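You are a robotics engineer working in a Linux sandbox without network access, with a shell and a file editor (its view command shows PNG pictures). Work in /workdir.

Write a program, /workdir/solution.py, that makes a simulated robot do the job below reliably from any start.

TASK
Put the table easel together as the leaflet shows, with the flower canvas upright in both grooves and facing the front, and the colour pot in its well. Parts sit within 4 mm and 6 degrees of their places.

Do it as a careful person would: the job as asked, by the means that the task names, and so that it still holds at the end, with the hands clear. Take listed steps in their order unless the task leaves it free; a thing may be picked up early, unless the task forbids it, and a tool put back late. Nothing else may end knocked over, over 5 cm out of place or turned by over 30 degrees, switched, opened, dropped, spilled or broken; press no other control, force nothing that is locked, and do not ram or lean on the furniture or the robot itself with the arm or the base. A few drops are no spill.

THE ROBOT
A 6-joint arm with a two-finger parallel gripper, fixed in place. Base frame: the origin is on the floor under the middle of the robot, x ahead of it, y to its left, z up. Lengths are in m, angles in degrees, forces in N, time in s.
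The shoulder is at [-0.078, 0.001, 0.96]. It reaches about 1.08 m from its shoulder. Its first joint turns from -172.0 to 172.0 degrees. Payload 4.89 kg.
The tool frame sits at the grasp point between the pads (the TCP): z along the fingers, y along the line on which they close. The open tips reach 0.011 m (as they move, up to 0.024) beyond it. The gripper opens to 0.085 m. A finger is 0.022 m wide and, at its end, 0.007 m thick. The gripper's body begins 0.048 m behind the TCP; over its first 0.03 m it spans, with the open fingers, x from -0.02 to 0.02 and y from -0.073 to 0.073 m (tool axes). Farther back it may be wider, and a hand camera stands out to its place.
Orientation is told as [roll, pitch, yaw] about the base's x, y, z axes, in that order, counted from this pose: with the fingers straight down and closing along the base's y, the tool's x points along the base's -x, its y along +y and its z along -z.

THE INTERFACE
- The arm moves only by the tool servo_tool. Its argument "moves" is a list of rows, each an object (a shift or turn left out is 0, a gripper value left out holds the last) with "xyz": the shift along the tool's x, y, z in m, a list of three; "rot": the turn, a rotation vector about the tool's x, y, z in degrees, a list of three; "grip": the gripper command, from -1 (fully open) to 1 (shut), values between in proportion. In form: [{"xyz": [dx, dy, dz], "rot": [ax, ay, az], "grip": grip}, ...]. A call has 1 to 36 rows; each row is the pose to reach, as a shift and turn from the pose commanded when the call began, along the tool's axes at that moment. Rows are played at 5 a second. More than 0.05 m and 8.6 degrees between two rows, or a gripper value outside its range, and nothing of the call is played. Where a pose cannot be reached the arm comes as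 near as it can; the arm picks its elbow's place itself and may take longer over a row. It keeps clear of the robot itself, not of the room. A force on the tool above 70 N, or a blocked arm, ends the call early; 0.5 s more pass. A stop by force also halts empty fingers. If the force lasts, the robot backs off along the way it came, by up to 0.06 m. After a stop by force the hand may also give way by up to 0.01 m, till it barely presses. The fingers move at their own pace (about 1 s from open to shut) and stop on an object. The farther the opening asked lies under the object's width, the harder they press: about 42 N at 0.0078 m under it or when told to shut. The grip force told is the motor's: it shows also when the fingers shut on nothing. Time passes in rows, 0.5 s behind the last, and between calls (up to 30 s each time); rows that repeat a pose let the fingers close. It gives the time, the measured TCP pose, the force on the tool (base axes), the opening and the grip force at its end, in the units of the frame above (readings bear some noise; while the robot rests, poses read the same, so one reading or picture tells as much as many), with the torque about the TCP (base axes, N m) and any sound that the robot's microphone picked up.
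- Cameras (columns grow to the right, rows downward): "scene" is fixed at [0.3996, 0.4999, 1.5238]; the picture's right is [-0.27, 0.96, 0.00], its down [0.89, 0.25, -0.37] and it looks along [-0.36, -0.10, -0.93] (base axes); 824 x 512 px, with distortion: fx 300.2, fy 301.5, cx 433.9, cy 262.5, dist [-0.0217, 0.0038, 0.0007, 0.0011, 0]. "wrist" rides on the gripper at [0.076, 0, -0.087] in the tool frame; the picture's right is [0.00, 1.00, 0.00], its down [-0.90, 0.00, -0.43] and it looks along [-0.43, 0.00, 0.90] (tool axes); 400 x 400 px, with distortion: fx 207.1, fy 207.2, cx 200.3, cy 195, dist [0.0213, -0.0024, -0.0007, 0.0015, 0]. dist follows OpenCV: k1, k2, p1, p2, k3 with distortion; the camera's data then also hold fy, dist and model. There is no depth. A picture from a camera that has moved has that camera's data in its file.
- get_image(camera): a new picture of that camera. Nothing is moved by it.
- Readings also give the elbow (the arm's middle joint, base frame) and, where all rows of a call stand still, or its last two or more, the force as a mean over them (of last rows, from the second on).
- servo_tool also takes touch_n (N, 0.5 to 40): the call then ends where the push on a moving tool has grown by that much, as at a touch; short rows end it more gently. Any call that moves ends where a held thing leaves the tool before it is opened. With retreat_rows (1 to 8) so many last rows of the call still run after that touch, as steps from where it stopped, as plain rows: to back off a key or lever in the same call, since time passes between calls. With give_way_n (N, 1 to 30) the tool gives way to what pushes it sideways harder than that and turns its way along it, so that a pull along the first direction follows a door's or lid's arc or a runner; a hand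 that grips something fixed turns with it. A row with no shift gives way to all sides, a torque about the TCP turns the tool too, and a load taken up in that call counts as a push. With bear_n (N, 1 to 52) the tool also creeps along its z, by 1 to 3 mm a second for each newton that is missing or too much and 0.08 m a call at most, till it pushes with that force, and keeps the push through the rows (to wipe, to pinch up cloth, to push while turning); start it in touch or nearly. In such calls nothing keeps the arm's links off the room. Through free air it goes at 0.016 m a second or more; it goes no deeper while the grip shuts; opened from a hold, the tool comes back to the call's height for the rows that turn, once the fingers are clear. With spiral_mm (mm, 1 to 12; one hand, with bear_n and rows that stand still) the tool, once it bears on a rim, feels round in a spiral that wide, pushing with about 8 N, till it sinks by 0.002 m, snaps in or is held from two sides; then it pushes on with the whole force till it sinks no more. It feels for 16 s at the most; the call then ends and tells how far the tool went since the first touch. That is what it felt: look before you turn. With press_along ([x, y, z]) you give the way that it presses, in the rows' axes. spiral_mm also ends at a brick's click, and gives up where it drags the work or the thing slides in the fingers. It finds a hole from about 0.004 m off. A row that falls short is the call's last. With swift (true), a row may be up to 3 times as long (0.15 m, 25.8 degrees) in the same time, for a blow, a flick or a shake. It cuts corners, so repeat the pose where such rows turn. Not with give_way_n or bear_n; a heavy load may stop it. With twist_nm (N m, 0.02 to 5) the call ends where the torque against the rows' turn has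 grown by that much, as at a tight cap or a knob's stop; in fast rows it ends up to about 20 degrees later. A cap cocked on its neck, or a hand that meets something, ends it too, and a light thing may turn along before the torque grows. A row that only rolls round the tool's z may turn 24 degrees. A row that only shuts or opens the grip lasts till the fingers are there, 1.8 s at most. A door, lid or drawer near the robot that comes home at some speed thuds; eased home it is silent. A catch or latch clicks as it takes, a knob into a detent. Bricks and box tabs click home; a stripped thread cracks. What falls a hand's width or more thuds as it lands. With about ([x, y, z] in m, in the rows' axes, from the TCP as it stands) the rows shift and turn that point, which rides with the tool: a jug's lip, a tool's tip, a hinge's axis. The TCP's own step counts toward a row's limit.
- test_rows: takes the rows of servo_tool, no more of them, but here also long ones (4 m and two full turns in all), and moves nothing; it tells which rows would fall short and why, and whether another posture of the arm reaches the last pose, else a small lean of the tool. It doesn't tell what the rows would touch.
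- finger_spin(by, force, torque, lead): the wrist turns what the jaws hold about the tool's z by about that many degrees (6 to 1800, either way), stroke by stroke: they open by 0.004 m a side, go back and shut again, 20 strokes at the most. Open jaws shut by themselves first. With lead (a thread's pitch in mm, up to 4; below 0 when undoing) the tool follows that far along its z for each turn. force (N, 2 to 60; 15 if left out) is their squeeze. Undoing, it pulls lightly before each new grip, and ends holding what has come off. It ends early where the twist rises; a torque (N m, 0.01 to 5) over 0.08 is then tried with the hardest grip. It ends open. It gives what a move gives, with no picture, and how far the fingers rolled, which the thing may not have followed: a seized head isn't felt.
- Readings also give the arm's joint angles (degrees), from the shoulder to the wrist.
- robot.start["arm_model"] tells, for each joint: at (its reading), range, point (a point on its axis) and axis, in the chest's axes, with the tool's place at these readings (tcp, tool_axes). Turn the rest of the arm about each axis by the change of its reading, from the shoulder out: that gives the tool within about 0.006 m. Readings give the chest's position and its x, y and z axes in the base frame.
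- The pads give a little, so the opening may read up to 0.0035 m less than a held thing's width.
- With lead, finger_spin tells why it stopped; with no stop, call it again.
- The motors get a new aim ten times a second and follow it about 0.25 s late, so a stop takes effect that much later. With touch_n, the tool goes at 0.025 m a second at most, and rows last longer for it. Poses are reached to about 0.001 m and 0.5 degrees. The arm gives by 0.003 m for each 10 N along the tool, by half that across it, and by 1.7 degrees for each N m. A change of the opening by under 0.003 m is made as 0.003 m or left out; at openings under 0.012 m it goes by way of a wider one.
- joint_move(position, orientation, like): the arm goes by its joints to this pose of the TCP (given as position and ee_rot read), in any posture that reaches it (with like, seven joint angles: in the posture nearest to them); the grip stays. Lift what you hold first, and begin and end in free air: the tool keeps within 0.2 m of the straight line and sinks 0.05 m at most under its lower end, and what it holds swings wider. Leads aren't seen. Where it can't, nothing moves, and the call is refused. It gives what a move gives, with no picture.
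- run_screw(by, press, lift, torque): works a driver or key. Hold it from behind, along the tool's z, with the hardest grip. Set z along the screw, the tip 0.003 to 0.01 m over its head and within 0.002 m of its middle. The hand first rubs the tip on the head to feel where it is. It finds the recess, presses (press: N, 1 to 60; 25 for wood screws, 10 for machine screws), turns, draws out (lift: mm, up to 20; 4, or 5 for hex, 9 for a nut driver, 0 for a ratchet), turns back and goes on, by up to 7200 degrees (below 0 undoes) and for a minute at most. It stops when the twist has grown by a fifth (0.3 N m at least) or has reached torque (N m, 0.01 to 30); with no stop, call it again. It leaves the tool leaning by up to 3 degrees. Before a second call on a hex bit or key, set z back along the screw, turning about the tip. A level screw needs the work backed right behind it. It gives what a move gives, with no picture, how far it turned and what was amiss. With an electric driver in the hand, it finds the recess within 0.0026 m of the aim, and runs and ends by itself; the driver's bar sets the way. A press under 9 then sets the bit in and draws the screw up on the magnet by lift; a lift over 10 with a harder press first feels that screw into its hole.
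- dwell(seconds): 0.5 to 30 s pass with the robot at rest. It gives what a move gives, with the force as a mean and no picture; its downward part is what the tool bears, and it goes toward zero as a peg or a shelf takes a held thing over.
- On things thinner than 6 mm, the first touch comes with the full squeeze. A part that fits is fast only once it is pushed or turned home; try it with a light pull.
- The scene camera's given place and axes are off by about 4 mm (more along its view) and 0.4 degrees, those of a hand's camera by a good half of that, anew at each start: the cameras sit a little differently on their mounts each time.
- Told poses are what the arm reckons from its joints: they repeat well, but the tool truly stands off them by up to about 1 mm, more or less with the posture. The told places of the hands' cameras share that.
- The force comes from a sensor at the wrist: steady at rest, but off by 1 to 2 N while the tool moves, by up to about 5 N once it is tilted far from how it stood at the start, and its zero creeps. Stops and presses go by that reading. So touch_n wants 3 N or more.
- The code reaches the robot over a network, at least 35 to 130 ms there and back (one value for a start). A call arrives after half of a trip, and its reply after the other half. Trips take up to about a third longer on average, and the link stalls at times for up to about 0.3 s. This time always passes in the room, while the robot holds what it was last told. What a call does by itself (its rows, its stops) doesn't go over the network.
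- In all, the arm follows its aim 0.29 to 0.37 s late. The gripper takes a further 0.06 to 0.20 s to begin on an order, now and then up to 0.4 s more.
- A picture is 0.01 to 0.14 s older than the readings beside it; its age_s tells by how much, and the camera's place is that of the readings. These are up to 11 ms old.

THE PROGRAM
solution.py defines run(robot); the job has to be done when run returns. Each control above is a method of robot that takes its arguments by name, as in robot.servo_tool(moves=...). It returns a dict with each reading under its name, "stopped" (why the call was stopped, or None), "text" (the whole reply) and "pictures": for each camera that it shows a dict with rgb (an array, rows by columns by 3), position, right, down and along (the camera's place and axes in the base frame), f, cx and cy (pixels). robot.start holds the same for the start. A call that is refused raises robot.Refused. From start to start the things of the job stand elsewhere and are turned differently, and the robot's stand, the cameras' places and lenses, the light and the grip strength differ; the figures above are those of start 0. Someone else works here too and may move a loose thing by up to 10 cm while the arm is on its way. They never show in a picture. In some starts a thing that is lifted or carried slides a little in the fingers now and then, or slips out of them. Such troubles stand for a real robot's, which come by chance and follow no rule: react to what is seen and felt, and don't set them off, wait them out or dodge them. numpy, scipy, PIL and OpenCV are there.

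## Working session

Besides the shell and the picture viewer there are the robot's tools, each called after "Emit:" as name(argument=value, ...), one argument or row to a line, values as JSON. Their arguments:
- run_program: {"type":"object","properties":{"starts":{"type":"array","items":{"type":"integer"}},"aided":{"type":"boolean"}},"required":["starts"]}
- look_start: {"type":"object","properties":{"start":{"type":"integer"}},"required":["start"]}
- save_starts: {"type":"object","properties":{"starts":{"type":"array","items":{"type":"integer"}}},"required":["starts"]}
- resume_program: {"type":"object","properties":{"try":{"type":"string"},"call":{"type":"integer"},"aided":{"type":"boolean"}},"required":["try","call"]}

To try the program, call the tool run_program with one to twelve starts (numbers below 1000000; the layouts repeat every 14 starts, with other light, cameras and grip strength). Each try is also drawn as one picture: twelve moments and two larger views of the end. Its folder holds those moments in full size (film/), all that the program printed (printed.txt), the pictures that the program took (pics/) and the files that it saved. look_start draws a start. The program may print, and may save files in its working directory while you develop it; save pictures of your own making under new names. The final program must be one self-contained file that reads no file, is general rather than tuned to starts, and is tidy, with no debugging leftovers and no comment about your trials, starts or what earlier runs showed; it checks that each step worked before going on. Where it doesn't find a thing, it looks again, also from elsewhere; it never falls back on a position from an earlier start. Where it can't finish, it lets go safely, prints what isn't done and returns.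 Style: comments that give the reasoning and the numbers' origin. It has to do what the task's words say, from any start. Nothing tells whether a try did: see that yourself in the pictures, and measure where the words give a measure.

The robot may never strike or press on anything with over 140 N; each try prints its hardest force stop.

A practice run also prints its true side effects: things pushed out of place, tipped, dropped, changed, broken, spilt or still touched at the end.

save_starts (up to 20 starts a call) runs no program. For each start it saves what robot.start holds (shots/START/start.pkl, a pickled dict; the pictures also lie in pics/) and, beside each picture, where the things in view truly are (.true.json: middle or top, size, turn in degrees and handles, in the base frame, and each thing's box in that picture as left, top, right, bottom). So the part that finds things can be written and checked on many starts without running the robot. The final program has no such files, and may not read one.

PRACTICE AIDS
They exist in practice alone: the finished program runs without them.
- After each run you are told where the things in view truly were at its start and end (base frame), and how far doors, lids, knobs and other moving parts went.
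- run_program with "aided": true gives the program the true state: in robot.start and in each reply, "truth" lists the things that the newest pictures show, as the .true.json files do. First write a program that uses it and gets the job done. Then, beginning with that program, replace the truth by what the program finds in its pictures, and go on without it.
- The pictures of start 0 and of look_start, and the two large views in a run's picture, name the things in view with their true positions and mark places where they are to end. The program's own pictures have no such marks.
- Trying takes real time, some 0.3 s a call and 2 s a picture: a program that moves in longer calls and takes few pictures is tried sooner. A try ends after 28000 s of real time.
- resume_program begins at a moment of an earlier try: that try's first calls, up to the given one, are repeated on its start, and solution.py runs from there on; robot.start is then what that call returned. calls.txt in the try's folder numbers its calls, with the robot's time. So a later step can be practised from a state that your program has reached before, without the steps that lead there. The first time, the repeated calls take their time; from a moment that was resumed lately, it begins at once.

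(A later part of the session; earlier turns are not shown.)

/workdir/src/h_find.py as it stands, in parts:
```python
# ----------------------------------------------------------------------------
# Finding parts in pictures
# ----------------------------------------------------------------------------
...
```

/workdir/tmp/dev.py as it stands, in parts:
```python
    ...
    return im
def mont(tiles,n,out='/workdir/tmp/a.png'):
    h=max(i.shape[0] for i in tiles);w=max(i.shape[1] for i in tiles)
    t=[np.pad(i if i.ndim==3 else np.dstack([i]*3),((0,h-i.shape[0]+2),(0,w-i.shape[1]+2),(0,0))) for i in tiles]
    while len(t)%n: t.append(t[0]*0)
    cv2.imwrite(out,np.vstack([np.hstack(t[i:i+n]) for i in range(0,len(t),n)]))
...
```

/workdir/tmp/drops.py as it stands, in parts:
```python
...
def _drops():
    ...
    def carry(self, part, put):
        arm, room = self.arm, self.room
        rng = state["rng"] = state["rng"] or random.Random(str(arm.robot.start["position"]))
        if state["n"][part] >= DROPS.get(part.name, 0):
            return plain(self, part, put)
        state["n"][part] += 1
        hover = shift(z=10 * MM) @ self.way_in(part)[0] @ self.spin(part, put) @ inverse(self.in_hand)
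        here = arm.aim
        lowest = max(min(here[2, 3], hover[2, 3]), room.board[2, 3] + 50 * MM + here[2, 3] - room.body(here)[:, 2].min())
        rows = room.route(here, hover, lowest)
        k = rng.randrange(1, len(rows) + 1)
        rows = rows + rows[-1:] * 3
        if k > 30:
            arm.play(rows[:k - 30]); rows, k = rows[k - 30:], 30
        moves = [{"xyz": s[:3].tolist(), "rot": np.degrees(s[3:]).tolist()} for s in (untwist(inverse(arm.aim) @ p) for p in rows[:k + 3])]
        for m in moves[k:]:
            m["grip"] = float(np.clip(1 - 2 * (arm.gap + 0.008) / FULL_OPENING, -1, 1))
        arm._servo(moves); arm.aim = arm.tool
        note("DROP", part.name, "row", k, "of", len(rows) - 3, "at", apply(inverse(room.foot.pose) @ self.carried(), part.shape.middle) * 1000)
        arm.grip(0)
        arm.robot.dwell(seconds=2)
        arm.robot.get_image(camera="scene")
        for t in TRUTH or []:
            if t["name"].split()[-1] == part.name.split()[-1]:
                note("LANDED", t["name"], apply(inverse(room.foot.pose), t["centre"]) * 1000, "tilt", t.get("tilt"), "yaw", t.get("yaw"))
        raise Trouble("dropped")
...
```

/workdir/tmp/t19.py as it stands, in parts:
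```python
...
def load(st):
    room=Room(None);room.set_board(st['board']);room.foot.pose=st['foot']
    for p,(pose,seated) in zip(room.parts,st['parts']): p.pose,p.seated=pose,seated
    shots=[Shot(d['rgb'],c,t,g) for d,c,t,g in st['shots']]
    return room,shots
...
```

Emit:
run_program(
  starts=[7,11,12,5],
  aided=true,
)

```text
start 7: the program ran to its end; ended at 1073 s after 425 calls; force stops 0; side effects: easel clamp was dropped, not set down; easel ledge was dropped, not set down; picture: runs/021_start7/film.png
truly, at the start (base frame, m): easel post middle [0.305, 0.577, 0.834], turned 0.0 degrees; post knob middle [0.171, 0.406, 0.763], turned -36.0 degrees; easel post middle [0.235, 0.577, 0.834], turned 0.0 degrees; post knob middle [0.294, 0.54, 0.763], turned -15.0 degrees; easel ledge middle [0.295, 0.393, 0.759], turned 0.0 degrees; flower canvas middle [0.735, 0.552, 0.794], turned -90.0 degrees; clamp bar middle [0.749, 0.395, 0.759], turned 35.0 degrees; sealed colour pot middle [0.499, 0.379, 0.769], turned 16.0 degrees; easel work board middle [0.495, 0.487, 0.759], turned 0.0 degrees; easel foot middle [0.495, 0.539, 0.767], turned 0.0 degrees
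truly, at the end (base frame, m): easel post middle [0.567, 0.541, 0.84], turned 12.0 degrees; post knob middle [0.171, 0.406, 0.763], turned -36.0 degrees; easel post middle [0.423, 0.541, 0.84], turned -11.0 degrees; post knob middle [0.294, 0.54, 0.763], turned -15.0 degrees; easel ledge middle [0.495, 0.516, 0.795], turned 0.0 degrees; flower canvas middle [0.494, 0.541, 0.844], turned 0.0 degrees; clamp bar middle [0.62, 0.43, 0.759], turned 20.0 degrees; sealed colour pot middle [0.499, 0.379, 0.769], turned 16.0 degrees; easel foot middle [0.495, 0.534, 0.767], turned 0.0 degrees; easel work board middle [0.495, 0.487, 0.759], turned 0.0 degrees; painting shirt middle [0.436, 0.835, 0.776], its own corners (two of the hem, then the upper outer ends) [[0.44, 0.756, 0.745], [0.432, 0.828, 0.745], [0.534, 0.884, 0.745], [0.359, 0.78, 0.745]], the middle of its top edge [0.459, 0.919, 0.749], 21% lying open; washing tub middle [0.445, 0.832, 0.782], turned 0.0 degrees
truly, parts that move: white kit box right front ear turns from 90 (shut) to 0 (open) degrees: -0 at the start, -0 to -0 on the way, -0 at the end; white kit box right back ear turns from 90 (shut) to 0 (open) degrees: 0 at the start, 0 to 0 on the way, 0 at the end; white kit box right lid wing turns from 90 (shut) to 0 (open) degrees: 0 at the start, 0 to 0 on the way, 0 at the end
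Trouble: dropped.
Trouble: dropped.
Trouble: dropped.
Trouble: dropped.
Trouble: the clamp bar does not sit in the fingers as it should.
Trouble: the clamp bar is no longer where it was.
Trouble: the clamp bar does not sit in the fingers as it should.
Trouble: the clamp bar does not sit in the fingers as it should.
Not done: the easel lacks its clamp bar, right knob, left knob, colour pot.

start 11: the program ran to its end; ended at 582 s after 214 calls; force stops 0; side effects: none; picture: runs/021_start11/film.png
truly, at the start (base frame, m): easel post middle [0.355, 0.627, 0.834], turned 0.0 degrees; post knob middle [0.263, 0.673, 0.763], turned 171.0 degrees; easel post middle [0.285, 0.627, 0.834], turned 0.0 degrees; post knob middle [0.318, 0.582, 0.763], turned -80.0 degrees; easel ledge middle [0.345, 0.443, 0.759], turned 0.0 degrees; flower canvas middle [0.785, 0.602, 0.794], turned -90.0 degrees; clamp bar middle [0.836, 0.449, 0.759], turned -32.0 degrees; sealed colour pot middle [0.555, 0.449, 0.769], turned 74.0 degrees
truly, at the end (base frame, m): easel post middle [0.617, 0.597, 0.84], turned -34.0 degrees; post knob middle [0.263, 0.673, 0.763], turned 171.0 degrees; easel post middle [0.473, 0.596, 0.84], turned -35.0 degrees; post knob middle [0.318, 0.582, 0.763], turned -80.0 degrees; easel ledge middle [0.555, 0.481, 0.784], turned 12.0 degrees; flower canvas middle [0.785, 0.602, 0.794], turned -90.0 degrees; clamp bar middle [0.836, 0.449, 0.759], turned -32.0 degrees; sealed colour pot middle [0.555, 0.449, 0.769], turned 75.0 degrees; easel foot middle [0.545, 0.589, 0.767], turned 0.0 degrees; easel work board middle [0.545, 0.537, 0.759], turned 0.0 degrees; painting shirt middle [0.486, 0.885, 0.776], its own corners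 (two of the hem, then the upper outer ends) [[0.49, 0.806, 0.745], [0.482, 0.878, 0.745], [0.584, 0.934, 0.745], [0.409, 0.83, 0.745]], the middle of its top edge [0.509, 0.969, 0.749], 21% lying open; washing tub middle [0.495, 0.882, 0.782], turned 0.0 degrees
Trouble: dropped.
Trouble: dropped.
Trouble: the fingers met something on their way to the ledge.
Trouble: the fingers met something on their way to the ledge.
Trouble: the fingers met something on their way to the ledge.
Trouble: the fingers met something on their way to the ledge.
Not done: the easel lacks its ledge, canvas, clamp bar, right knob, left knob, colour pot.

start 12: the program ran to its end; ended at 1095 s after 461 calls; force stops 0; side effects: none; picture: runs/021_start12/film.png
truly, at the start (base frame, m): easel post middle [0.305, 0.627, 0.834], turned 0.0 degrees; post knob middle [0.213, 0.59, 0.763], turned 92.0 degrees; easel post middle [0.235, 0.627, 0.834], turned 0.0 degrees; post knob middle [0.499, 0.718, 0.754], turned 75.0 degrees; easel ledge middle [0.302, 0.401, 0.759], turned 16.0 degrees; flower canvas middle [0.735, 0.602, 0.794], turned -90.0 degrees; clamp bar middle [0.782, 0.469, 0.759], turned 11.0 degrees; sealed colour pot middle [0.495, 0.447, 0.769], turned 0.0 degrees; easel work board middle [0.495, 0.537, 0.759], turned 0.0 degrees; easel foot middle [0.495, 0.589, 0.767], turned 0.0 degrees
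truly, at the end (base frame, m): easel post middle [0.568, 0.589, 0.84], turned -12.0 degrees; post knob middle [0.424, 0.591, 0.925], turned 136.0 degrees; easel post middle [0.424, 0.591, 0.84], turned -12.0 degrees; post knob middle [0.568, 0.589, 0.925], turned -106.0 degrees; easel ledge middle [0.496, 0.566, 0.795], turned -1.0 degrees; flower canvas middle [0.495, 0.589, 0.844], turned -1.0 degrees; clamp bar middle [0.497, 0.589, 0.893], turned -1.0 degrees; sealed colour pot middle [0.496, 0.549, 0.81], turned 63.0 degrees; easel foot middle [0.496, 0.583, 0.767], turned 0.0 degrees; easel work board middle [0.495, 0.537, 0.759], turned 0.0 degrees
truly, parts that move: white kit box right back ear turns from 90 (shut) to 0 (open) degrees: 0 at the start, 0 to 0 on the way, 0 at the end; white kit box right side turns from 90 (shut) to 0 (open) degrees: 0 at the start, 0 to 0 on the way, 0 at the end; white kit box right lid wing turns from 90 (shut) to 0 (open) degrees: 0 at the start, 0 to 0 on the way, 0 at the end; white kit box right front ear turns from 90 (shut) to 0 (open) degrees: -0 at the start, -0 to -0 on the way, -0 at the end
Trouble: dropped.
Trouble: dropped.
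Trouble: dropped.
Trouble: dropped.
Trouble: the fingers met something on their way to the canvas.
Trouble: the fingers met something on their way to the canvas.
The easel is together.

start 5: the program ran to its end; ended at 1013 s after 383 calls; force stops 0; side effects: easel ledge was dropped, not set down; easel clamp was dropped, not set down; picture: runs/021_start5/film.png
truly, at the start (base frame, m): easel post middle [0.255, 0.577, 0.834], turned 0.0 degrees; post knob middle [0.068, 0.627, 0.754], turned 132.0 degrees; easel post middle [0.185, 0.577, 0.834], turned 0.0 degrees; post knob middle [0.295, 0.499, 0.763], turned 2.0 degrees; easel ledge middle [0.216, 0.39, 0.759], turned -153.0 degrees; flower canvas middle [0.685, 0.552, 0.794], turned -90.0 degrees; clamp bar middle [0.746, 0.393, 0.759], turned -45.0 degrees; sealed colour pot middle [0.445, 0.397, 0.769], turned 0.0 degrees; easel foot middle [0.445, 0.539, 0.767], turned 0.0 degrees; easel work board middle [0.445, 0.487, 0.759], turned 0.0 degrees
truly, at the end (base frame, m): easel post middle [0.518, 0.547, 0.84], turned -13.0 degrees; post knob middle [0.068, 0.627, 0.754], turned 132.0 degrees; easel post middle [0.374, 0.547, 0.84], turned -13.0 degrees; post knob middle [0.295, 0.499, 0.763], turned 2.0 degrees; easel ledge middle [0.446, 0.523, 0.795], turned 0.0 degrees; flower canvas middle [0.446, 0.546, 0.844], turned 0.0 degrees; clamp bar middle [0.548, 0.504, 0.791], turned -4.0 degrees; sealed colour pot middle [0.45, 0.39, 0.769], turned -11.0 degrees; easel foot middle [0.445, 0.539, 0.767], turned 0.0 degrees; easel work board middle [0.445, 0.487, 0.759], turned 0.0 degrees
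truly, parts that move: white kit box right front ear turns from 90 (shut) to 0 (open) degrees: -0 at the start, -0 to -0 on the way, -0 at the end; white kit box right lid wing turns from 90 (shut) to 0 (open) degrees: 0 at the start, 0 to 0 on the way, 0 at the end; white kit box right back ear turns from 90 (shut) to 0 (open) degrees: 0 at the start, 0 to 0 on the way, 0 at the end; white kit box right side turns from 90 (shut) to 0 (open) degrees: 0 at the start, 0 to 0 on the way, 0 at the end
Trouble: the ledge did not come up.
Trouble: dropped.
Trouble: dropped.
Trouble: dropped.
Trouble: the fingers did not get the clamp bar.
Trouble: the fingers did not get the clamp bar.
Trouble: the easel is no longer to be seen.
Giving up: the easel is no longer to be seen.
Not done: the easel lacks its clamp bar, right knob, left knob, colour pot.
```

```bash
cd /workdir && for r in 7 11 12 5; do echo "--- $r"; grep -E "^(=====|direct|stopover|!!|DROP|LANDED|cpu)" runs/021_start$r/trace.txt | sed -n '5,$p' | sed -E 's/([0-9]\.[0-9])[0-9]+/\1/g' | cut -c1-110; done
```

```text
--- 7
===== mount ledge 0
direct 4.3 0.0 0.2
DROP ledge row 13 of 16 at [  1.3 -22.2 208.5]
LANDED easel ledge [-25.7 -62.3  29.9] tilt 33 yaw 0.0
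!! Trouble: dropped.
===== mount ledge 0
direct 15.0 35.9 14.9
DROP ledge row 13 of 13 at [  0.8 -21.5 208.4]
LANDED easel ledge [  1.1 -22.3  46.7] tilt 0 yaw -1.0
!! Trouble: dropped.
===== correct right post 1
===== correct right post 1
===== correct left post -1
===== correct left post -1
===== mount ledge 0
===== mount canvas 0
direct 0.7 0.1 0.2
===== mount clamp bar 0
direct 0.1 0.0 0.2
DROP clamp bar row 12 of 21 at [ 75.8 -44.  219.9]
LANDED clamp bar [141.1 -82.2  13.9] tilt 3 yaw 19.0
!! Trouble: dropped.
===== mount clamp bar 0
direct 0.9 3.2 0.2
DROP clamp bar row 8 of 16 at [ 46.2 -26.8 205.1]
LANDED clamp bar [ 124.1 -109.    11. ] tilt 180 yaw 19.0
!! Trouble: dropped.
===== correct canvas 0
===== mount clamp bar 0
stopover 8.6 44.9 44.9 0
!! Trouble: the clamp bar does not sit in the fingers as it should.
===== mount clamp bar 0
stopover 8.6 44.9 44.9 0
!! Trouble: the clamp bar is no longer where it was.
===== mount clamp bar 0
stopover 8.6 44.9 44.9 0
!! Trouble: the clamp bar does not sit in the fingers as it should.
===== mount clamp bar 0
stopover 8.6 45.0 44.9 0
!! Trouble: the clamp bar does not sit in the fingers as it should.
!! Not done: the easel lacks its clamp bar, right knob, left knob, colour pot.
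cpu 227.7
--- 11
===== mount ledge 0
direct 9.8 15.0 14.8
DROP ledge row 8 of 17 at [-110.8  -97.8  204.9]
LANDED easel ledge [-176.3 -118.5   10.6] tilt 0 yaw -1.0
!! Trouble: dropped.
===== mount ledge 0
direct 9.9 15.1 14.8
DROP ledge row 13 of 15 at [  0.6 -25.2 208.3]
LANDED easel ledge [   8.8 -117.1   35.1] tilt 47 yaw 12.0
!! Trouble: dropped.
===== mount ledge 0
stopover 20.6 25.6 29.8 26
!! Trouble: the fingers met something on their way to the ledge.
===== mount ledge 0
stopover 20.8 25.9 29.8 26
!! Trouble: the fingers met something on their way to the ledge.
===== mount ledge 0
stopover 21.6 26.3 29.8 26
!! Trouble: the fingers met something on their way to the ledge.
===== mount ledge 0
stopover 21.6 26.2 29.8 26
!! Trouble: the fingers met something on their way to the ledge.
!! Not done: the easel lacks its ledge, canvas, clamp bar, right knob, left knob, colour pot.
cpu 156.9
--- 12
===== mount ledge 0
direct 4.3 0.2 0.2
DROP ledge row 13 of 17 at [  0.4 -22.6 208.3]
LANDED easel ledge [-55.7 -97.8  23.5] tilt 11 yaw 13.0
!! Trouble: dropped.
===== mount ledge 0
direct 5.4 11.3 0.2
DROP ledge row 10 of 13 at [  0.4 -22.5 208.7]
LANDED easel ledge [  1.4 -23.8  46. ] tilt 0 yaw 1.0
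!! Trouble: dropped.
===== correct right post 1
===== correct right post 1
===== correct left post -1
===== correct left post -1
===== mount ledge 0
===== mount canvas 0
direct 1.4 14.9 14.9
===== mount clamp bar 0
direct 0.1 0.0 0.2
DROP clamp bar row 1 of 22 at [ 287.5 -117.7  141.1]
LANDED clamp bar [ 287.4 -122.7   10.2] tilt 0 yaw 15.0
!! Trouble: dropped.
===== mount clamp bar 0
direct 0.1 0.1 0.2
DROP clamp bar row 22 of 22 at [  1.1   1.6 202.6]
LANDED clamp bar [  3.7  -0.1 144. ] tilt 0 yaw -1.0
!! Trouble: dropped.
===== correct canvas 0
!! Trouble: the fingers met something on their way to the canvas.
===== correct canvas 0
!! Trouble: the fingers met something on their way to the canvas.
===== mount clamp bar 0
===== mount right knob 1
direct 4.6 15.0 14.7
===== mount left knob -1
direct 1.7 0.0 0.2
===== mount colour pot 0
direct 2.3 0.0 0.2
!! The easel is together.
cpu 159.0
--- 5
===== mount ledge 0
direct 5.3 0.1 0.2
!! Trouble: the ledge did not come up.
===== mount ledge 0
direct 5.3 0.1 0.2
DROP ledge row 27 of 36 at [-42.2 -44.1 206.9]
LANDED easel ledge [ -7.3 -86.   11.5] tilt 180 yaw 4.0
!! Trouble: dropped.
===== mount ledge 0
stopover 21.3 45.0 45.0 0
direct 17.0 45.0 44.9
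DROP ledge row 10 of 36 at [-47.8 -88.2 263.5]
LANDED easel ledge [-185.2 -144.    11.8] tilt 180 yaw 145.0
!! Trouble: dropped.
===== mount ledge 0
stopover 7.2 45.0 45.0 0
direct 16.3 44.9 44.9
===== mount canvas 0
direct 0.8 0.1 0.2
===== mount clamp bar 0
direct 0.3 0.0 0.2
DROP clamp bar row 17 of 23 at [  1.8  -1.3 220.6]
LANDED clamp bar [100.2 -47.9  43.3] tilt 157 yaw -3.0
!! Trouble: dropped.
===== mount clamp bar 0
stopover 6.8 26.9 0.0 0
!! Trouble: the fingers did not get the clamp bar.
===== mount clamp bar 0
stopover 2.8 16.2 0.0 0
!! Trouble: the fingers did not get the clamp bar.
!! Trouble: the easel is no longer to be seen.
!! Giving up: the easel is no longer to be seen.
!! Not done: the easel lacks its clamp bar, right knob, left knob, colour pot.
cpu 227.3
```

```bash
cd /workdir && awk '/===== mount ledge/{n++} n==1' runs/021_start5/trace.txt | grep -v "^judge [crl][leio][afgl]" | cut -c1-200 | sed -n '6,22p'; grep -E "^board|^calib" runs/021_start11/trace.txt;  awk '/===== mount ledge/{n++} n==1' runs/021_start11/trace.txt | grep "^judge" | head -5 | cut -c1-150; echo; awk '/===== mount ledge/{n++} n==3' runs/021_start11/trace.txt | grep -B12 -m1 "Trouble" | cut -c1-200
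```

```text
judge ledge [76.7 83.5] [93.7 95.3] at [216.5 390.4 758. ] tilt 0.1 yaw -153.3 ERR [ 0.5  0.4 -1. ] true tilt 0 yaw -153.0
direct 5.374804890309306 0.11379259945980233 0.23095201070153196
   #78 servo t=165.0 n=1 grip p=[0.244, 0.3665, 0.9402] r=[-0.1, -14.9, 138.3] F=[-0.1, 0.2, -0.1] gap=0.0848  
   #79 servo t=169.4 n=18  p=[0.2173, 0.3906, 0.8194] r=[0.1, 0.2, 26.8] F=[0.1, 0.3, 1.2] gap=0.0848  
   #80 picture 32
judge ledge [76.9] [93.1] at [216.7 390.2 757.6] tilt 0.3 yaw -153.2 ERR [ 0.7  0.2 -1.4] true tilt 0 yaw -153.0
judge ledge [76.9 81.9 75.6] [93.6 95.3 93.1] at [216.6 390.3 757.9] tilt 0.1 yaw -153.3 ERR [ 0.6  0.3 -1.1] true tilt 0 yaw -153.0
   #81 servo t=171.1 n=2  p=[0.2174, 0.3907, 0.8195] r=[0.1, 0.2, 26.8] F=[0.0, 0.3, 1.1] gap=0.0848  
   #82 servo t=174.7 n=14 {'touch_n': 5} p=[0.2168, 0.3906, 0.7644] r=[0.1, 0.2, 26.8] F=[0.6, 0.1, 0.6] gap=0.0848  
   #83 picture 33
judge ledge [77.6] [91.4] at [216.5 390.4 757.8] tilt 0.6 yaw -153.3 ERR [ 0.5  0.4 -1.2] true tilt 0 yaw -153.0
   #84 servo t=177.1 n=1 grip p=[0.2167, 0.3905, 0.7645] r=[0.2, 0.2, 26.8] F=[0.2, 0.3, 1.4] gap=0.0759  
   #85 picture 34
truth at [216.5 390.4 757.9] tilt 0.3 yaw -153.2 ERR [ 0.5  0.4 -1.1] true tilt 0 yaw -153.0
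judge ledge [74.5] [91.9] at [ 0.1 -0.1  6.8] tilt 179.8 yaw 0.1 ERR [-215.9 -390.1 -752.2] true tilt 0 yaw -153.0
truth2 at [216.6 390.4 757.7] tilt 0.3 yaw -153.3 ERR [ 0.6  0.4 -1.3] true tilt 0 yaw -153.0
   #86 servo t=179.3 n=7 {'touch_n': 10} p=[0.2168, 0.39, 0.7895] r=[0.0, 0.1, 26.8] F=[0.4, 0.2, 0.3] gap=0.0529 stopped in row 7: the held thing left the tool; the commanded pose is  
board 0.6794353127479553 [90.8 94.3 84.2]
calibrated [-0.1 -2.1 -0.7 -0.3  1.7  2. ] at [546.  589.7 766.8] tilt 0.2 yaw 0.1 ERR [ 1.   0.7 -0.2] true tilt 0 yaw 0.0
board [546.1 538.1 748.7   1.3   0.1  -0.8]
judge ledge [83.3 83.6] [95.5 97.3] at [345.7 444.2 757.9] tilt 0.2 yaw 0.1 ERR [ 0.7  1.2 -1.1] true tilt 0 yaw 0.0
judge canvas [92.4] [94.9] at [783.8 607.  793.6] tilt 0.0 yaw -84.2 ERR [-1.2  5.  -0.4] true tilt 0 yaw -90.0
judge clamp bar [90.6] [97.3] at [836.6 450.  758.6] tilt 0.1 yaw 148.4 ERR [ 0.6  1.  -0.4] true tilt 0 yaw -32.0
judge right knob [88.3 86.7] [99.7 99.9] at [318.4 583.8 761.8] tilt 0.0 yaw 0.0 ERR [ 0.4  1.8 -1.2] true tilt 0 yaw -80.0
judge colour pot [85.6 82.2] [96.9 99.5] at [555.8 450.3 768.1] tilt 0.0 yaw 0.0 ERR [ 0.8  1.3 -0.9] true tilt 0 yaw 74.0

judge right knob [84.1 85.1] [100.   99.4] at [318.1 583.3 761.7] tilt 0.0 yaw 0.0 ERR [ 0.1  1.3 -1.3] true tilt 0 yaw -80.0
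judge left knob [81.4] [91.] at [264.8 674.2 761.8] tilt 0.0 yaw 0.0 ERR [ 1.8  1.2 -1.2] true tilt 0 yaw 171.0
judge colour pot [85.3] [82.5] at [556.1 450.3 768.2] tilt 0.0 yaw 0.0 ERR [ 1.1  1.3 -0.8] true tilt 0 yaw 74.0
stopover 20.626648739035435 25.667309783445422 29.821234600014908 26
   #144 servo t=351.1 n=1 grip p=[0.5902, 0.4808, 0.9657] r=[0.0, -15.1, 174.2] F=[0.4, -1.4, -0.4] gap=0.0401  
   #145 servo t=357.7 n=29  p=[0.5305, 0.5245, 0.8389] r=[-22.1, 13.8, 7.1] F=[-1.2, -0.4, 0.7] gap=0.0401  
   #146 picture 60
judge ledge [84.3] [90.8] at [555.5 481.4 782.1] tilt 46.8 yaw 12.4 ERR [ 0.5  0.4 -1.9] true tilt 47 yaw 12.0
judge ledge [48.5 57.6 52.1 57.1 48.7] [83.2 73.1 73.6 71.6 83.9] at [553.4 486.8 787.5] tilt 90.0 yaw 12.4 ERR [-1.6  5.8  3.5] true tilt 47 yaw 12.0
judge ledge [84.8 86.7 87.3 84.5 77.5] [90.7 92.4 84.3 88.7 90.7] at [555.5 482.2 782.8] tilt 47.3 yaw 12.4 ERR [ 0.5  1.2 -1.2] true tilt 47 yaw 12.0
   #147 servo t=359.6 n=2  p=[0.5305, 0.5243, 0.8389] r=[-22.1, 13.8, 7.1] F=[-0.8, -1.0, 0.8] gap=0.0401  
   #148 servo t=363.2 n=14 {'touch_n': 5} p=[0.5214, 0.5045, 0.7922] r=[-22.1, 13.8, 7.1] F=[-0.3, -0.2, 0.7] gap=0.0401 stopped in row 14: the force on the tool changed by as much as was ask 
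!! Trouble: the fingers met something on their way to the ledge.
```

```bash
cd /workdir && awk '/===== mount clamp/{n++} n==3' runs/021_start7/trace.txt | grep -B14 -m1 "Trouble" | cut -c1-200; echo;  awk '/===== mount clamp/{n++} n==4' runs/021_start7/trace.txt | grep -B6 -m1 "Trouble" | cut -c1-200; echo; awk '/===== mount clamp/{n++} n==2' runs/021_start5/trace.txt | grep -B14 -m1 "Trouble" | cut -c1-200; tail -60 runs/021_start5/trace.txt | grep -E "judge foot|picture" | cut -c1-160 | head -20
```

```text
   #333 servo t=806.1 n=1 grip p=[0.6487, 0.429, 0.9247] r=[-0.2, -15.3, 167.5] F=[0.9, 0.1, -0.1] gap=0.0545  
   #334 servo t=813.1 n=31  p=[0.5233, 0.3976, 0.8138] r=[0.1, -45.1, 19.4] F=[-1.3, -0.8, 2.4] gap=0.0545  
   #335 picture 125
judge clamp bar [76.7] [93.7] at [619.2 431.3 758.6] tilt 179.7 yaw 19.4 ERR [ 0.2 -0.7 -0.4] true tilt 180 yaw 19.0
judge clamp bar [92.1 75.5 81.4 76.  72.6] [94.1 96.  93.  92.9 93.5] at [619.  431.5 758.5] tilt 179.8 yaw 19.5 ERR [-0.  -0.5 -0.5] true tilt 180 yaw 19.0
judge clamp bar [92.2 75.8 82.7 77.3 76. ] [94.  96.  93.  92.8 93.6] at [619.  431.5 758.5] tilt 179.0 yaw 19.5 ERR [-0.  -0.5 -0.5] true tilt 180 yaw 19.0
   #336 servo t=814.9 n=2  p=[0.5233, 0.3976, 0.8138] r=[0.1, -45.1, 19.4] F=[-1.2, -0.8, 2.5] gap=0.0545  
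   #337 servo t=818.4 n=14 {'touch_n': 5} p=[0.5591, 0.4103, 0.7747] r=[0.1, -45.1, 19.4] F=[-1.8, -0.6, 2.5] gap=0.0545  
   #338 picture 126
judge clamp bar [71.2] [42.3] at [619.  431.5 758.5] tilt 179.8 yaw 19.5 ERR [ 0.  -0.5 -0.5] true tilt 180 yaw 19.0
   #339 servo t=820.2 n=1 grip p=[0.5595, 0.4098, 0.7749] r=[0.3, -44.9, 19.3] F=[-2.2, -0.7, 2.2] gap=0.028  
   #340 picture 127
truth at [619.1 431.  758.4] tilt 179.8 yaw -160.5 ERR [ 0.1  0.  -0.6] true tilt 180 yaw 20.0
judge clamp bar [54.5] [20.1] at [-33.4   0.1  56.3] tilt 45.2 yaw -0.3 ERR [-652.4 -430.9 -702.7] true tilt 180 yaw 20.0
!! Trouble: the clamp bar does not sit in the fingers as it should.

judge clamp bar [93.1 80.7 82.8 73.8 75.5] [93.8 96.  94.3 94.6 96.6] at [619.  431.  758.7] tilt 179.8 yaw 19.7 ERR [-0.   0.  -0.3] true tilt 180 yaw 20.0
judge clamp bar [93.1 81.5 82.8 76.3 72.5] [93.8 96.  94.3 94.6 96.9] at [619.  431.  758.7] tilt 179.0 yaw 19.7 ERR [-0.   0.  -0.3] true tilt 180 yaw 20.0
   #363 servo t=894.2 n=2  p=[0.5234, 0.3963, 0.8146] r=[0.4, -44.9, 19.3] F=[-1.4, -0.7, 2.0] gap=0.054  
   #364 servo t=897.7 n=14 {'touch_n': 5} p=[0.56, 0.4101, 0.7756] r=[0.4, -44.9, 19.3] F=[-1.7, -0.2, 3.0] gap=0.054  
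   #365 picture 135
judge clamp bar [70.1] [31.] at [619.  431.1 758.8] tilt 179.7 yaw 19.8 ERR [ 0.   0.1 -0.2] true tilt 180 yaw 20.0
!! Trouble: the clamp bar is no longer where it was.

judge colour pot [78.5 73.6 70.5 76. ] [96.2 97.7 99.2 98.4] at [450.6 390.  768. ] tilt 0.0 yaw 0.0 ERR [ 0.6  0.  -1. ] true tilt 0 yaw -11.0
stopover 6.865866683130846 26.98777062209165 0.005853196157564728 0
   #320 servo t=836.9 n=1 grip p=[0.5614, 0.5012, 0.989] r=[0.0, -15.3, 177.0] F=[0.3, 0.3, 0.3] gap=0.0464  
   #321 servo t=843.8 n=30  p=[0.5525, 0.4718, 0.8598] r=[25.0, 10.8, -7.8] F=[-0.6, 0.9, 0.2] gap=0.0464  
   #322 picture 130
judge clamp bar [55.9] [97.3] at [509.6 509.8 798.8] tilt 65.3 yaw 172.9 ERR [-36.4   8.8   7.8] true tilt 157 yaw -3.0
judge clamp bar [51.8 32.6 51.1 52.1 42.7] [44.3 95.1 92.4 92.8 96.3] at [521.8 511.9 762. ] tilt 89.9 yaw 175.3 ERR [-24.2  10.9 -29. ] true tilt 157 yaw -3.0
judge clamp bar [63.3 41.7 67.7 51.3 49.3] [91.5 97.7 98.5 98.6 97.5] at [509.9 510.2 798.5] tilt 66.0 yaw 172.5 ERR [-36.1   9.2   7.5] true tilt 157 yaw -3.0
   #323 servo t=845.5 n=2  p=[0.5524, 0.4719, 0.8599] r=[24.7, 10.4, -7.8] F=[-0.2, 1.1, 0.7] gap=0.0464  
   #324 servo t=849.1 n=14 {'touch_n': 5} p=[0.5469, 0.4963, 0.8109] r=[24.6, 10.4, -7.3] F=[-0.5, 0.9, 0.5] gap=0.0464  
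   #325 picture 131
judge clamp bar [57.7] [95.8] at [509.6 511.  799.2] tilt 66.4 yaw 171.5 ERR [-36.4  10.    8.2] true tilt 157 yaw -3.0
   #326 servo t=850.9 n=1 grip p=[0.547, 0.4961, 0.811] r=[24.6, 10.5, -7.3] F=[-0.2, 0.6, 1.0] gap=0.0281  
   #327 servo t=852.3 n=1 grip p=[0.547, 0.4961, 0.811] r=[24.6, 10.5, -7.3] F=[-0.5, 0.8, 0.5] gap=0.0459  
!! Trouble: the fingers did not get the clamp bar.
   #352 picture 142
   #355 picture 143
   #361 picture 144
   #363 picture 145
judge foot [40.3 43.2] [75.4 70.9] at [443.4 514.5 765.6] tilt 0.3 yaw 3.7 ERR [ -1.6 -24.5  -1.4] true tilt 0 yaw 0.0
judge foot [40.3] [41.] at [541.8 511.4 765.7] tilt 0.0 yaw -0.7 ERR [ 96.8 -27.6  -1.3] true tilt 0 yaw 0.0
   #365 picture 146
   #367 picture 147
judge foot [40.2 41.8] [49.5 54. ] at [427.2 512.4 765.1] tilt 0.1 yaw -178.9 ERR [-17.8 -26.6  -1.9] true tilt 0 yaw 0.0
judge foot [41.5] [30.5] at [395.7 512.2 765.6] tilt 0.1 yaw -179.6 ERR [-49.3 -26.8  -1.4] true tilt 0 yaw 0.0
   #369 picture 148
   #371 picture 149
judge foot [46.6 50.1] [77.1 71.4] at [445.3 514.  765.3] tilt 0.2 yaw 1.4 ERR [  0.3 -25.   -1.7] true tilt 0 yaw 0.0
judge foot [36.1 33.7] [57.7 57.1] at [478.2 514.3 765.9] tilt 0.1 yaw -1.3 ERR [ 33.2 -24.7  -1.1] true tilt 0 yaw 0.0
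   #373 picture 150
   #375 picture 151
judge foot [48.4 44.2] [70.6 65.3] at [444.1 513.5 765.8] tilt 0.1 yaw -175.8 ERR [ -0.9 -25.5  -1.2] true tilt 0 yaw 0.0
judge foot [37.2] [36.4] at [552.8 510.3 766. ] tilt 0.0 yaw -1.7 ERR [107.8 -28.7  -1. ] true tilt 0 yaw 0.0
   #377 picture 152
   #379 picture 153
```

```bash
cd /workdir && cat > tmp/pics.py <<'EOF'
# usage: pics.py run:n,n,n ...
import sys,cv2,glob,numpy as np
t=[]
for a in sys.argv[1:]:
    r,ns=a.split(':')
    for n in ns.split(','):
        f=glob.glob(f'/workdir/runs/{r}/pics/{int(n):03d}_*.png');im=cv2.imread(sorted(f)[-1]);im=cv2.resize(im,(im.shape[1]*400//im.shape[0],400))[:,:400]
        cv2.putText(im,f'{r[4:]} {n}',(4,16),0,.5,(0,255,255),1);t.append(im)
while len(t)%4: t.append(t[0]*0)
cv2.imwrite('/workdir/tmp/a.png',np.vstack([np.hstack(t[i:i+4]) for i in range(0,len(t),4)]))
EOF
ls runs/021_start7/pics | sed -n '1,8p'; ls runs/021_start7/pics | wc -l; python3 tmp/pics.py 021_start7:126,127 021_start11:57,60 021_start5:127,130,131,142
```

```text
000_scene.json
000_scene.png
000_wrist.json
000_wrist.png
001_scene.json
001_scene.png
002_wrist.json
002_wrist.png
314Traceback (most recent call last):
  File "/workdir/tmp/pics.py", line 7, in <module>
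    f=glob.glob(f'/workdir/runs/{r}/pics/{int(n):03d}_*.png');im=cv2.imread(sorted(f)[-1]);im=cv2.resize(im,(im.shape[1]*400//im.shape[0],400))[:,:400]
                                                                            ~~~~~~~~~^^^^
IndexError: list index out of range
```

```bash
cd /workdir && ls runs/021_start11/pics | tail -3;  ls runs/021_start5/pics | tail -3; grep -c picture runs/021_start5/trace.txt; ls runs/021_start5/pics | grep png | tr '\n' ' ' | cut -c1-100; cat > tmp/pics.py <<'EOF'
# usage: pics.py run:n,n,n ...
import sys,cv2,pickle,numpy as np
t=[]
for a in sys.argv[1:]:
    r,ns=a.split(':');L=[l for l in pickle.load(open(f'/workdir/runs/{r}/log.pkl','rb')) if l[0]=='get_image']
    for n in ns.split(','):
        im=list(L[int(n)-1][2]['pictures'].values())[-1]['rgb'][...,::-1].astype(np.uint8);im=cv2.resize(im,(im.shape[1]*400//im.shape[0],400))[:,:400].copy()
        cv2.putText(im,f'{r[4:]} {n}',(4,16),0,.5,(0,255,255),1);t.append(im)
while len(t)%4: t.append(t[0]*0)
cv2.imwrite('/workdir/tmp/a.png',np.vstack([np.hstack(t[i:i+4]) for i in range(0,len(t),4)]))
EOF
python3 tmp/pics.py 021_start7:126,127 021_start11:57,60 021_start5:127,130,131,142
```

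```text
250_wrist.png
252_wrist.json
252_wrist.png
429_wrist.png
431_wrist.json
431_wrist.png
155
000_scene.png 000_wrist.png 001_scene.png 002_wrist.png 004_wrist.png 007_wrist.png 009_wrist.png 01
```

View /workdir/tmp/a.png

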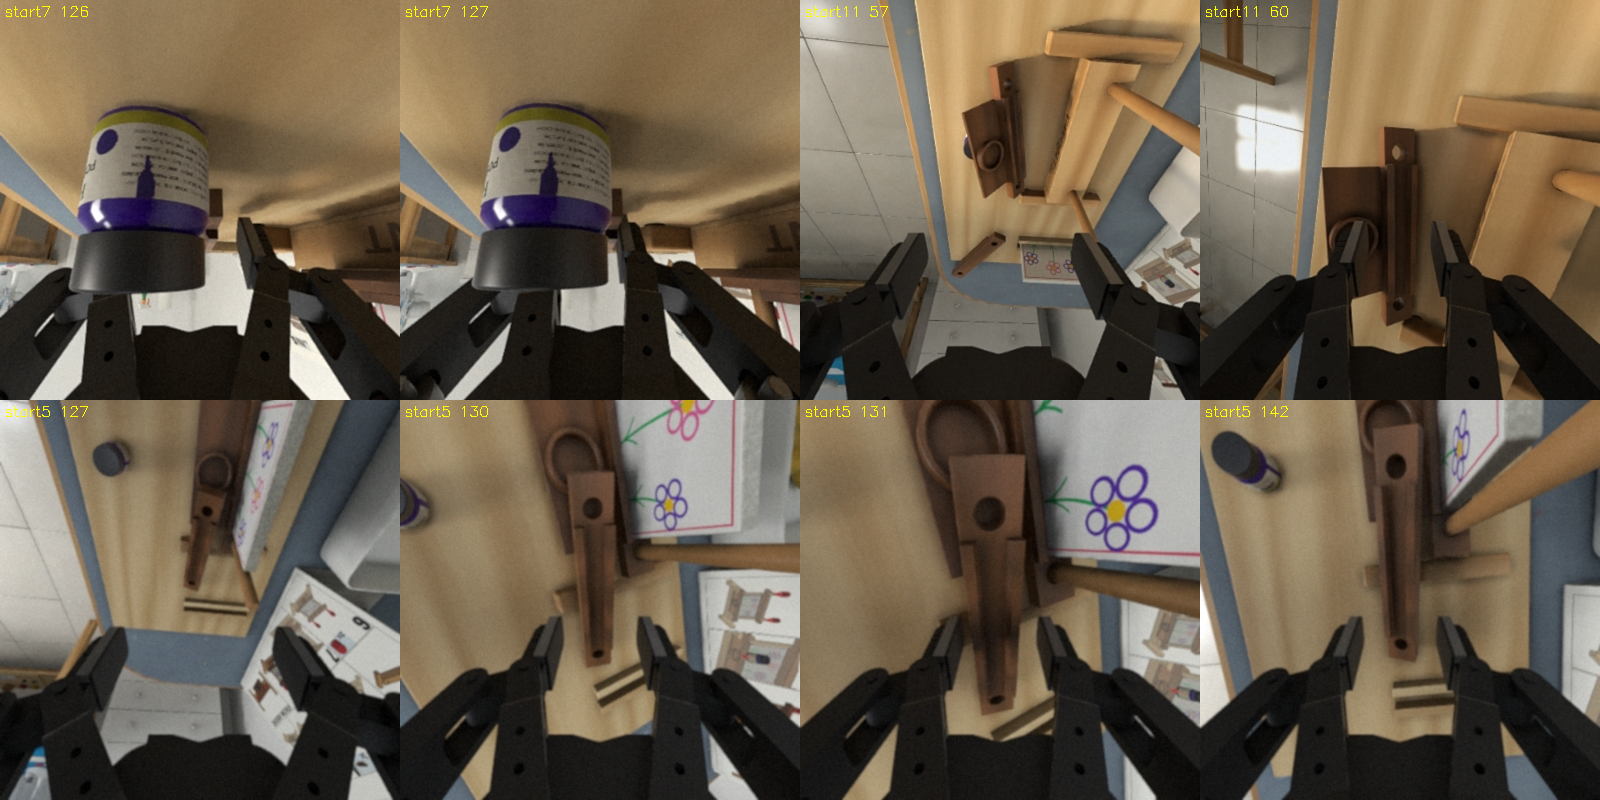

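```bash
cd /workdir && grep -n -E "judge foot|=====|Trouble" runs/021_start5/trace.txt | tail -48 | head -26 | cut -c1-150; cat src/d_fit.py
```

```text
10:judge foot [76.6 82.5 77.9] [44.  41.  46.8] at [446.4 536.7 764.5] tilt 0.2 yaw -0.1 ERR [ 1.4 -2.3 -2.5] true tilt 0 yaw 0.0
58:===== mount right post 1
103:judge foot [69.4 68.8] [53.  56.1] at [445.2 539.5 765.8] tilt 0.2 yaw -0.2 ERR [ 0.2  0.5 -1.2] true tilt 0 yaw 0.0
106:===== mount left post -1
149:judge foot [70.6 67.8] [53.2 54.9] at [445.9 539.4 765.8] tilt 0.2 yaw -0.4 ERR [ 0.9  0.4 -1.2] true tilt 0 yaw 0.0
154:===== mount ledge 0
180:!! Trouble: the ledge did not come up.
186:judge foot [69.8 67.6] [53.5 59.4] at [445.5 539.5 765.8] tilt 0.2 yaw -0.1 ERR [ 0.5  0.5 -1.2] true tilt 0 yaw 0.0
191:===== mount ledge 0
316:!! Trouble: dropped.
322:judge foot [70.  69.6] [53.3 55.7] at [445.5 539.2 765.8] tilt 0.2 yaw -0.1 ERR [ 0.5  0.2 -1.2] true tilt 0 yaw 0.0
327:===== mount ledge 0
529:!! Trouble: dropped.
535:judge foot [66.9 67.2] [54.3 55.9] at [445.8 539.3 765.8] tilt 0.2 yaw -0.3 ERR [ 0.8  0.3 -1.2] true tilt 0 yaw 0.0
540:===== mount ledge 0
753:judge foot [63.  57.3] [52.3 51. ] at [446.2 539.5 765.8] tilt 0.2 yaw -0.4 ERR [ 1.2  0.5 -1.2] true tilt 0 yaw 0.0
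760:===== mount canvas 0
801:judge foot [58.7 62.7] [50.  50.3] at [445.1 540.3 765.8] tilt 0.2 yaw 0.5 ERR [ 0.1  1.3 -1.2] true tilt 0 yaw 0.0
812:judge foot [66.  64.2] [50.9 45.8] at [445.7 539.1 765.8] tilt 0.2 yaw -0.1 ERR [ 0.7  0.1 -1.2] true tilt 0 yaw 0.0
819:judge foot [67.7 62.4] [56.4 55.7] at [445.6 541.  765.8] tilt 0.2 yaw 0.3 ERR [ 0.6  2.  -1.2] true tilt 0 yaw 0.0
824:===== mount clamp bar 0
855:!! Trouble: dropped.
861:judge foot [57.7 50. ] [43.5 31.2] at [446.1 540.2 765.8] tilt 0.2 yaw 0.5 ERR [ 1.1  1.2 -1.2] true tilt 0 yaw 0.0
872:judge foot [62.5 58.4] [39.8 27.6] at [445.6 540.4 765.8] tilt 0.2 yaw 0.6 ERR [ 0.6  1.4 -1.2] true tilt 0 yaw 0.0
879:judge foot [60.4 59.3] [44.6 35.1] at [445.4 541.7 765.8] tilt 0.2 yaw 0.2 ERR [ 0.4  2.7 -1.2] true tilt 0 yaw 0.0
884:===== mount clamp bar 0


# ----------------------------------------------------------------------------
# Fine fit: a model's edges are pulled onto the edges in the pictures
# ----------------------------------------------------------------------------

class Edges:
    """A model's visible edge points in one shot, with the picture's edge strength across each."""

    STEP = 0.25  # px between samples

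    def __init__(self, shot, shape, pose, others, reach):
        points, tangents = shape.edges(apply(inverse(pose), shot.eye))
        points, tangents = apply(pose, points), tangents @ pose[:3, :3].T
        seen = shot.sees(points, others)
        self.points, tangents = points[seen], tangents[seen]
        pixels = shot.project(self.points)
        run = shot.project(self.points + 0.01 * MM * tangents) - pixels
        along = unit(run)
        across = along[:, ::-1] * [1, -1]
        # Points that crowd within a pixel tell no more than one would.
        self.weight = np.minimum(np.linalg.norm(run, axis=1) * shape.spacing / (0.01 * MM) / 2, 1)
        # How many pixels each point moves across its edge for a metre's shift in the room.
        local, pull = apply(inverse(shot.camera), self.points), across * shot.focal
        self.slope = (np.c_[pull, -(pull * local[:, :2]).sum(1) / local[:, 2]] / local[:, 2:]) @ shot.camera[:3, :3].T
        self.reach = reach
        self.offsets = np.arange(-reach - 1.5, reach + 1.6, self.STEP)
        self.strength = np.zeros((len(pixels), len(self.offsets)))
        if len(pixels):
            line = pixels[:, None] + self.offsets[:, None] * across[:, None]
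            colours = sum(cv2.remap(shot.rgb, (line + k * along[:, None]).astype(np.float32), None, cv2.INTER_CUBIC,
                                    borderMode=cv2.BORDER_REPLICATE) for k in (-1, 0, 1)) / 3
            change = np.linalg.norm(ndimage.gaussian_filter1d(colours, 2.0, axis=1, order=1), axis=2) / self.STEP
            # Contrast against the local brightness, so that dark wood counts like pale wood.
            self.strength = change / (colours.mean((1, 2))[:, None] + 60)

    def jacobian(self, pivot):
        """Pixels across the edge for a small shift along and turn about the pivot's axes."""
        axes = pivot[:3, :3]
        return np.c_[self.slope @ axes, np.cross(self.points - pivot[:3, 3], self.slope) @ axes]

    def nearest(self):
        """For each point the offset of the likeliest picture edge, and how clear that edge is (0 to 1)."""
        strength, inner = self.strength, self.strength[:, 6:-6]
        peak = np.pad(inner * ((inner >= strength[:, 5:-7]) & (inner > strength[:, 7:-5])), ((0, 0), (6, 6)))
        k = (peak * np.exp(-(self.offsets / self.reach) ** 2)).argmax(1).clip(1, len(self.offsets) - 2)
        rows = np.arange(len(k))
        before, top, after = (strength[rows, k + d] for d in (-1, 0, 1))
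        between = (0.5 * (before - after) / np.minimum(before - 2 * top + after, -1e-9)).clip(-1, 1)
        # Wood grain and sensor noise stay below a contrast of about 0.015 a pixel.
        return self.offsets[k] + between * self.STEP, ramp(peak[rows, k], 0.015, 0.06)

    def normal_equations(self, jacobian):
        offset, clearness = self.nearest()
        weight = self.weight * clearness / (1 + (offset / (0.4 * self.reach)) ** 2)
        return jacobian.T @ (jacobian * weight[:, None]), jacobian.T @ (weight * offset)

    def support(self, shifts):
        """How much edge the points would lie on after each of these shifts (columns, in px)."""
        edge = ndimage.gaussian_filter1d(np.minimum(self.strength, 0.12), 2.0, axis=1)
        edge -= edge.mean(1, keepdims=True)
        edge[:, [0, -1]] = 0
        k = np.rint((shifts - self.offsets[0]) / self.STEP).astype(int).clip(0, len(self.offsets) - 1)
        return self.weight @ np.take_along_axis(edge, k, 1)

    def agreement(self):
        """The share of the points that lie on a picture edge."""
        offset, clearness = self.nearest()
        return float(self.weight @ (np.sqrt(clearness) * (np.abs(offset) < 1)) / (self.weight.sum() + 3))


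def spread(shift_mm, turn_degrees):
    """How far off a guess may be along and about three axes."""
    return np.r_[np.broadcast_to(shift_mm, 3) * MM, np.radians(np.broadcast_to(turn_degrees, 3))]


def best_trial(merit, doubt):
    """The step with the most merit among random ones, drawn ever closer round the best so far."""
    best, random = np.zeros(6), np.random.default_rng(0)
    for narrowing, count in ((1, 1200), (0.35, 400), (0.12, 200), (0.04, 100)):
        trials = np.vstack([best, best + random.normal(size=(count, 6)) * doubt * narrowing])
        best = trials[np.argmax(merit(trials))]
    return best


def fit(shape, guess, shots, doubt, others=(), pivot=None):
    """The pose near the guess that suits the shots best, and its agreement with each of them.

    The doubt is the guess's spread in the pivot's axes; by default the room's, at the shape's middle.
    """
    pivot = frame(apply(guess, shape.middle)) if pivot is None else pivot

    def moved(step):
        return pivot @ twist(step) @ inverse(pivot) @ guess

    def merit(trials):
        support = sum(sight.support(sight.jacobian(pivot) @ trials.T) for sight in sights)
        return support - 0.01 * (((step + trials) / doubt) ** 2).sum(1)

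    # Random trials first, as near edges would trap a plain descent.
    step = np.zeros(6)
    for scale in (1.0, 0.4):
        sights = [Edges(shot, shape, moved(step), others, 4 + 10 * scale) for shot in shots]
        step += best_trial(merit, doubt * scale)
    for reach in (2.5, 2, 1.5, 1.5, 1.5):
        # The errors along one edge are alike, so that each point counts only as one with 1.5 px of noise.
        hessian, gradient = np.diag((1.5 / doubt) ** 2), -step * (1.5 / doubt) ** 2
        for shot in shots:
            sight = Edges(shot, shape, moved(step), others, reach)
            h, g = sight.normal_equations(sight.jacobian(pivot))
            hessian, gradient = hessian + h, gradient + g
        step += np.linalg.solve(hessian, gradient)
    return moved(step), [Edges(shot, shape, moved(step), others, 1.5).agreement() for shot in shots]


def calibrate(shots, mount, shape, pose, others):
    """The camera's true place on the hand and a still thing's pose, from shots taken all round it."""
    doubt = np.r_[spread(4, 0.4), spread(20, (0.05, 0.05, 3))]
    step, pivot = np.zeros(12), frame(pose[:3, 3])
    # Each shot is fitted by itself first, as the mount's error shifts the thing differently in each.
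    poses = [fit(shape, pose, [shot], spread(5, (0.3, 0.3, 1.5)), others)[0] for shot in shots]
    sights = [Edges(shot, shape, own, others, 1.5) for shot, own in zip(shots, poses)]
    for round_ in range(6):
        placed = pivot @ twist(step[6:]) @ inverse(pivot) @ pose
        hessian, gradient = np.diag((1.5 / doubt) ** 2), -step * (1.5 / doubt) ** 2
        for k, shot in enumerate(shots):
            sight = sights[k] if round_ == 0 else Edges(shot, shape, placed, others, 2 if round_ < 3 else 1.5)
            jacobian = np.c_[-sight.jacobian(shot.camera), sight.jacobian(pivot)]
            h, g = sight.normal_equations(jacobian)
            if round_ == 0:
                g = g + h[:, 6:] @ untwist(inverse(pivot) @ poses[k] @ inverse(pose) @ pivot)
            hessian, gradient = hessian + h, gradient + g
        step += np.linalg.solve(hessian, gradient)
        for shot in shots:
            shot.camera = shot.tool @ mount @ twist(step[:6])
    return mount @ twist(step[:6]), pivot @ twist(step[6:]) @ inverse(pivot) @ pose
```

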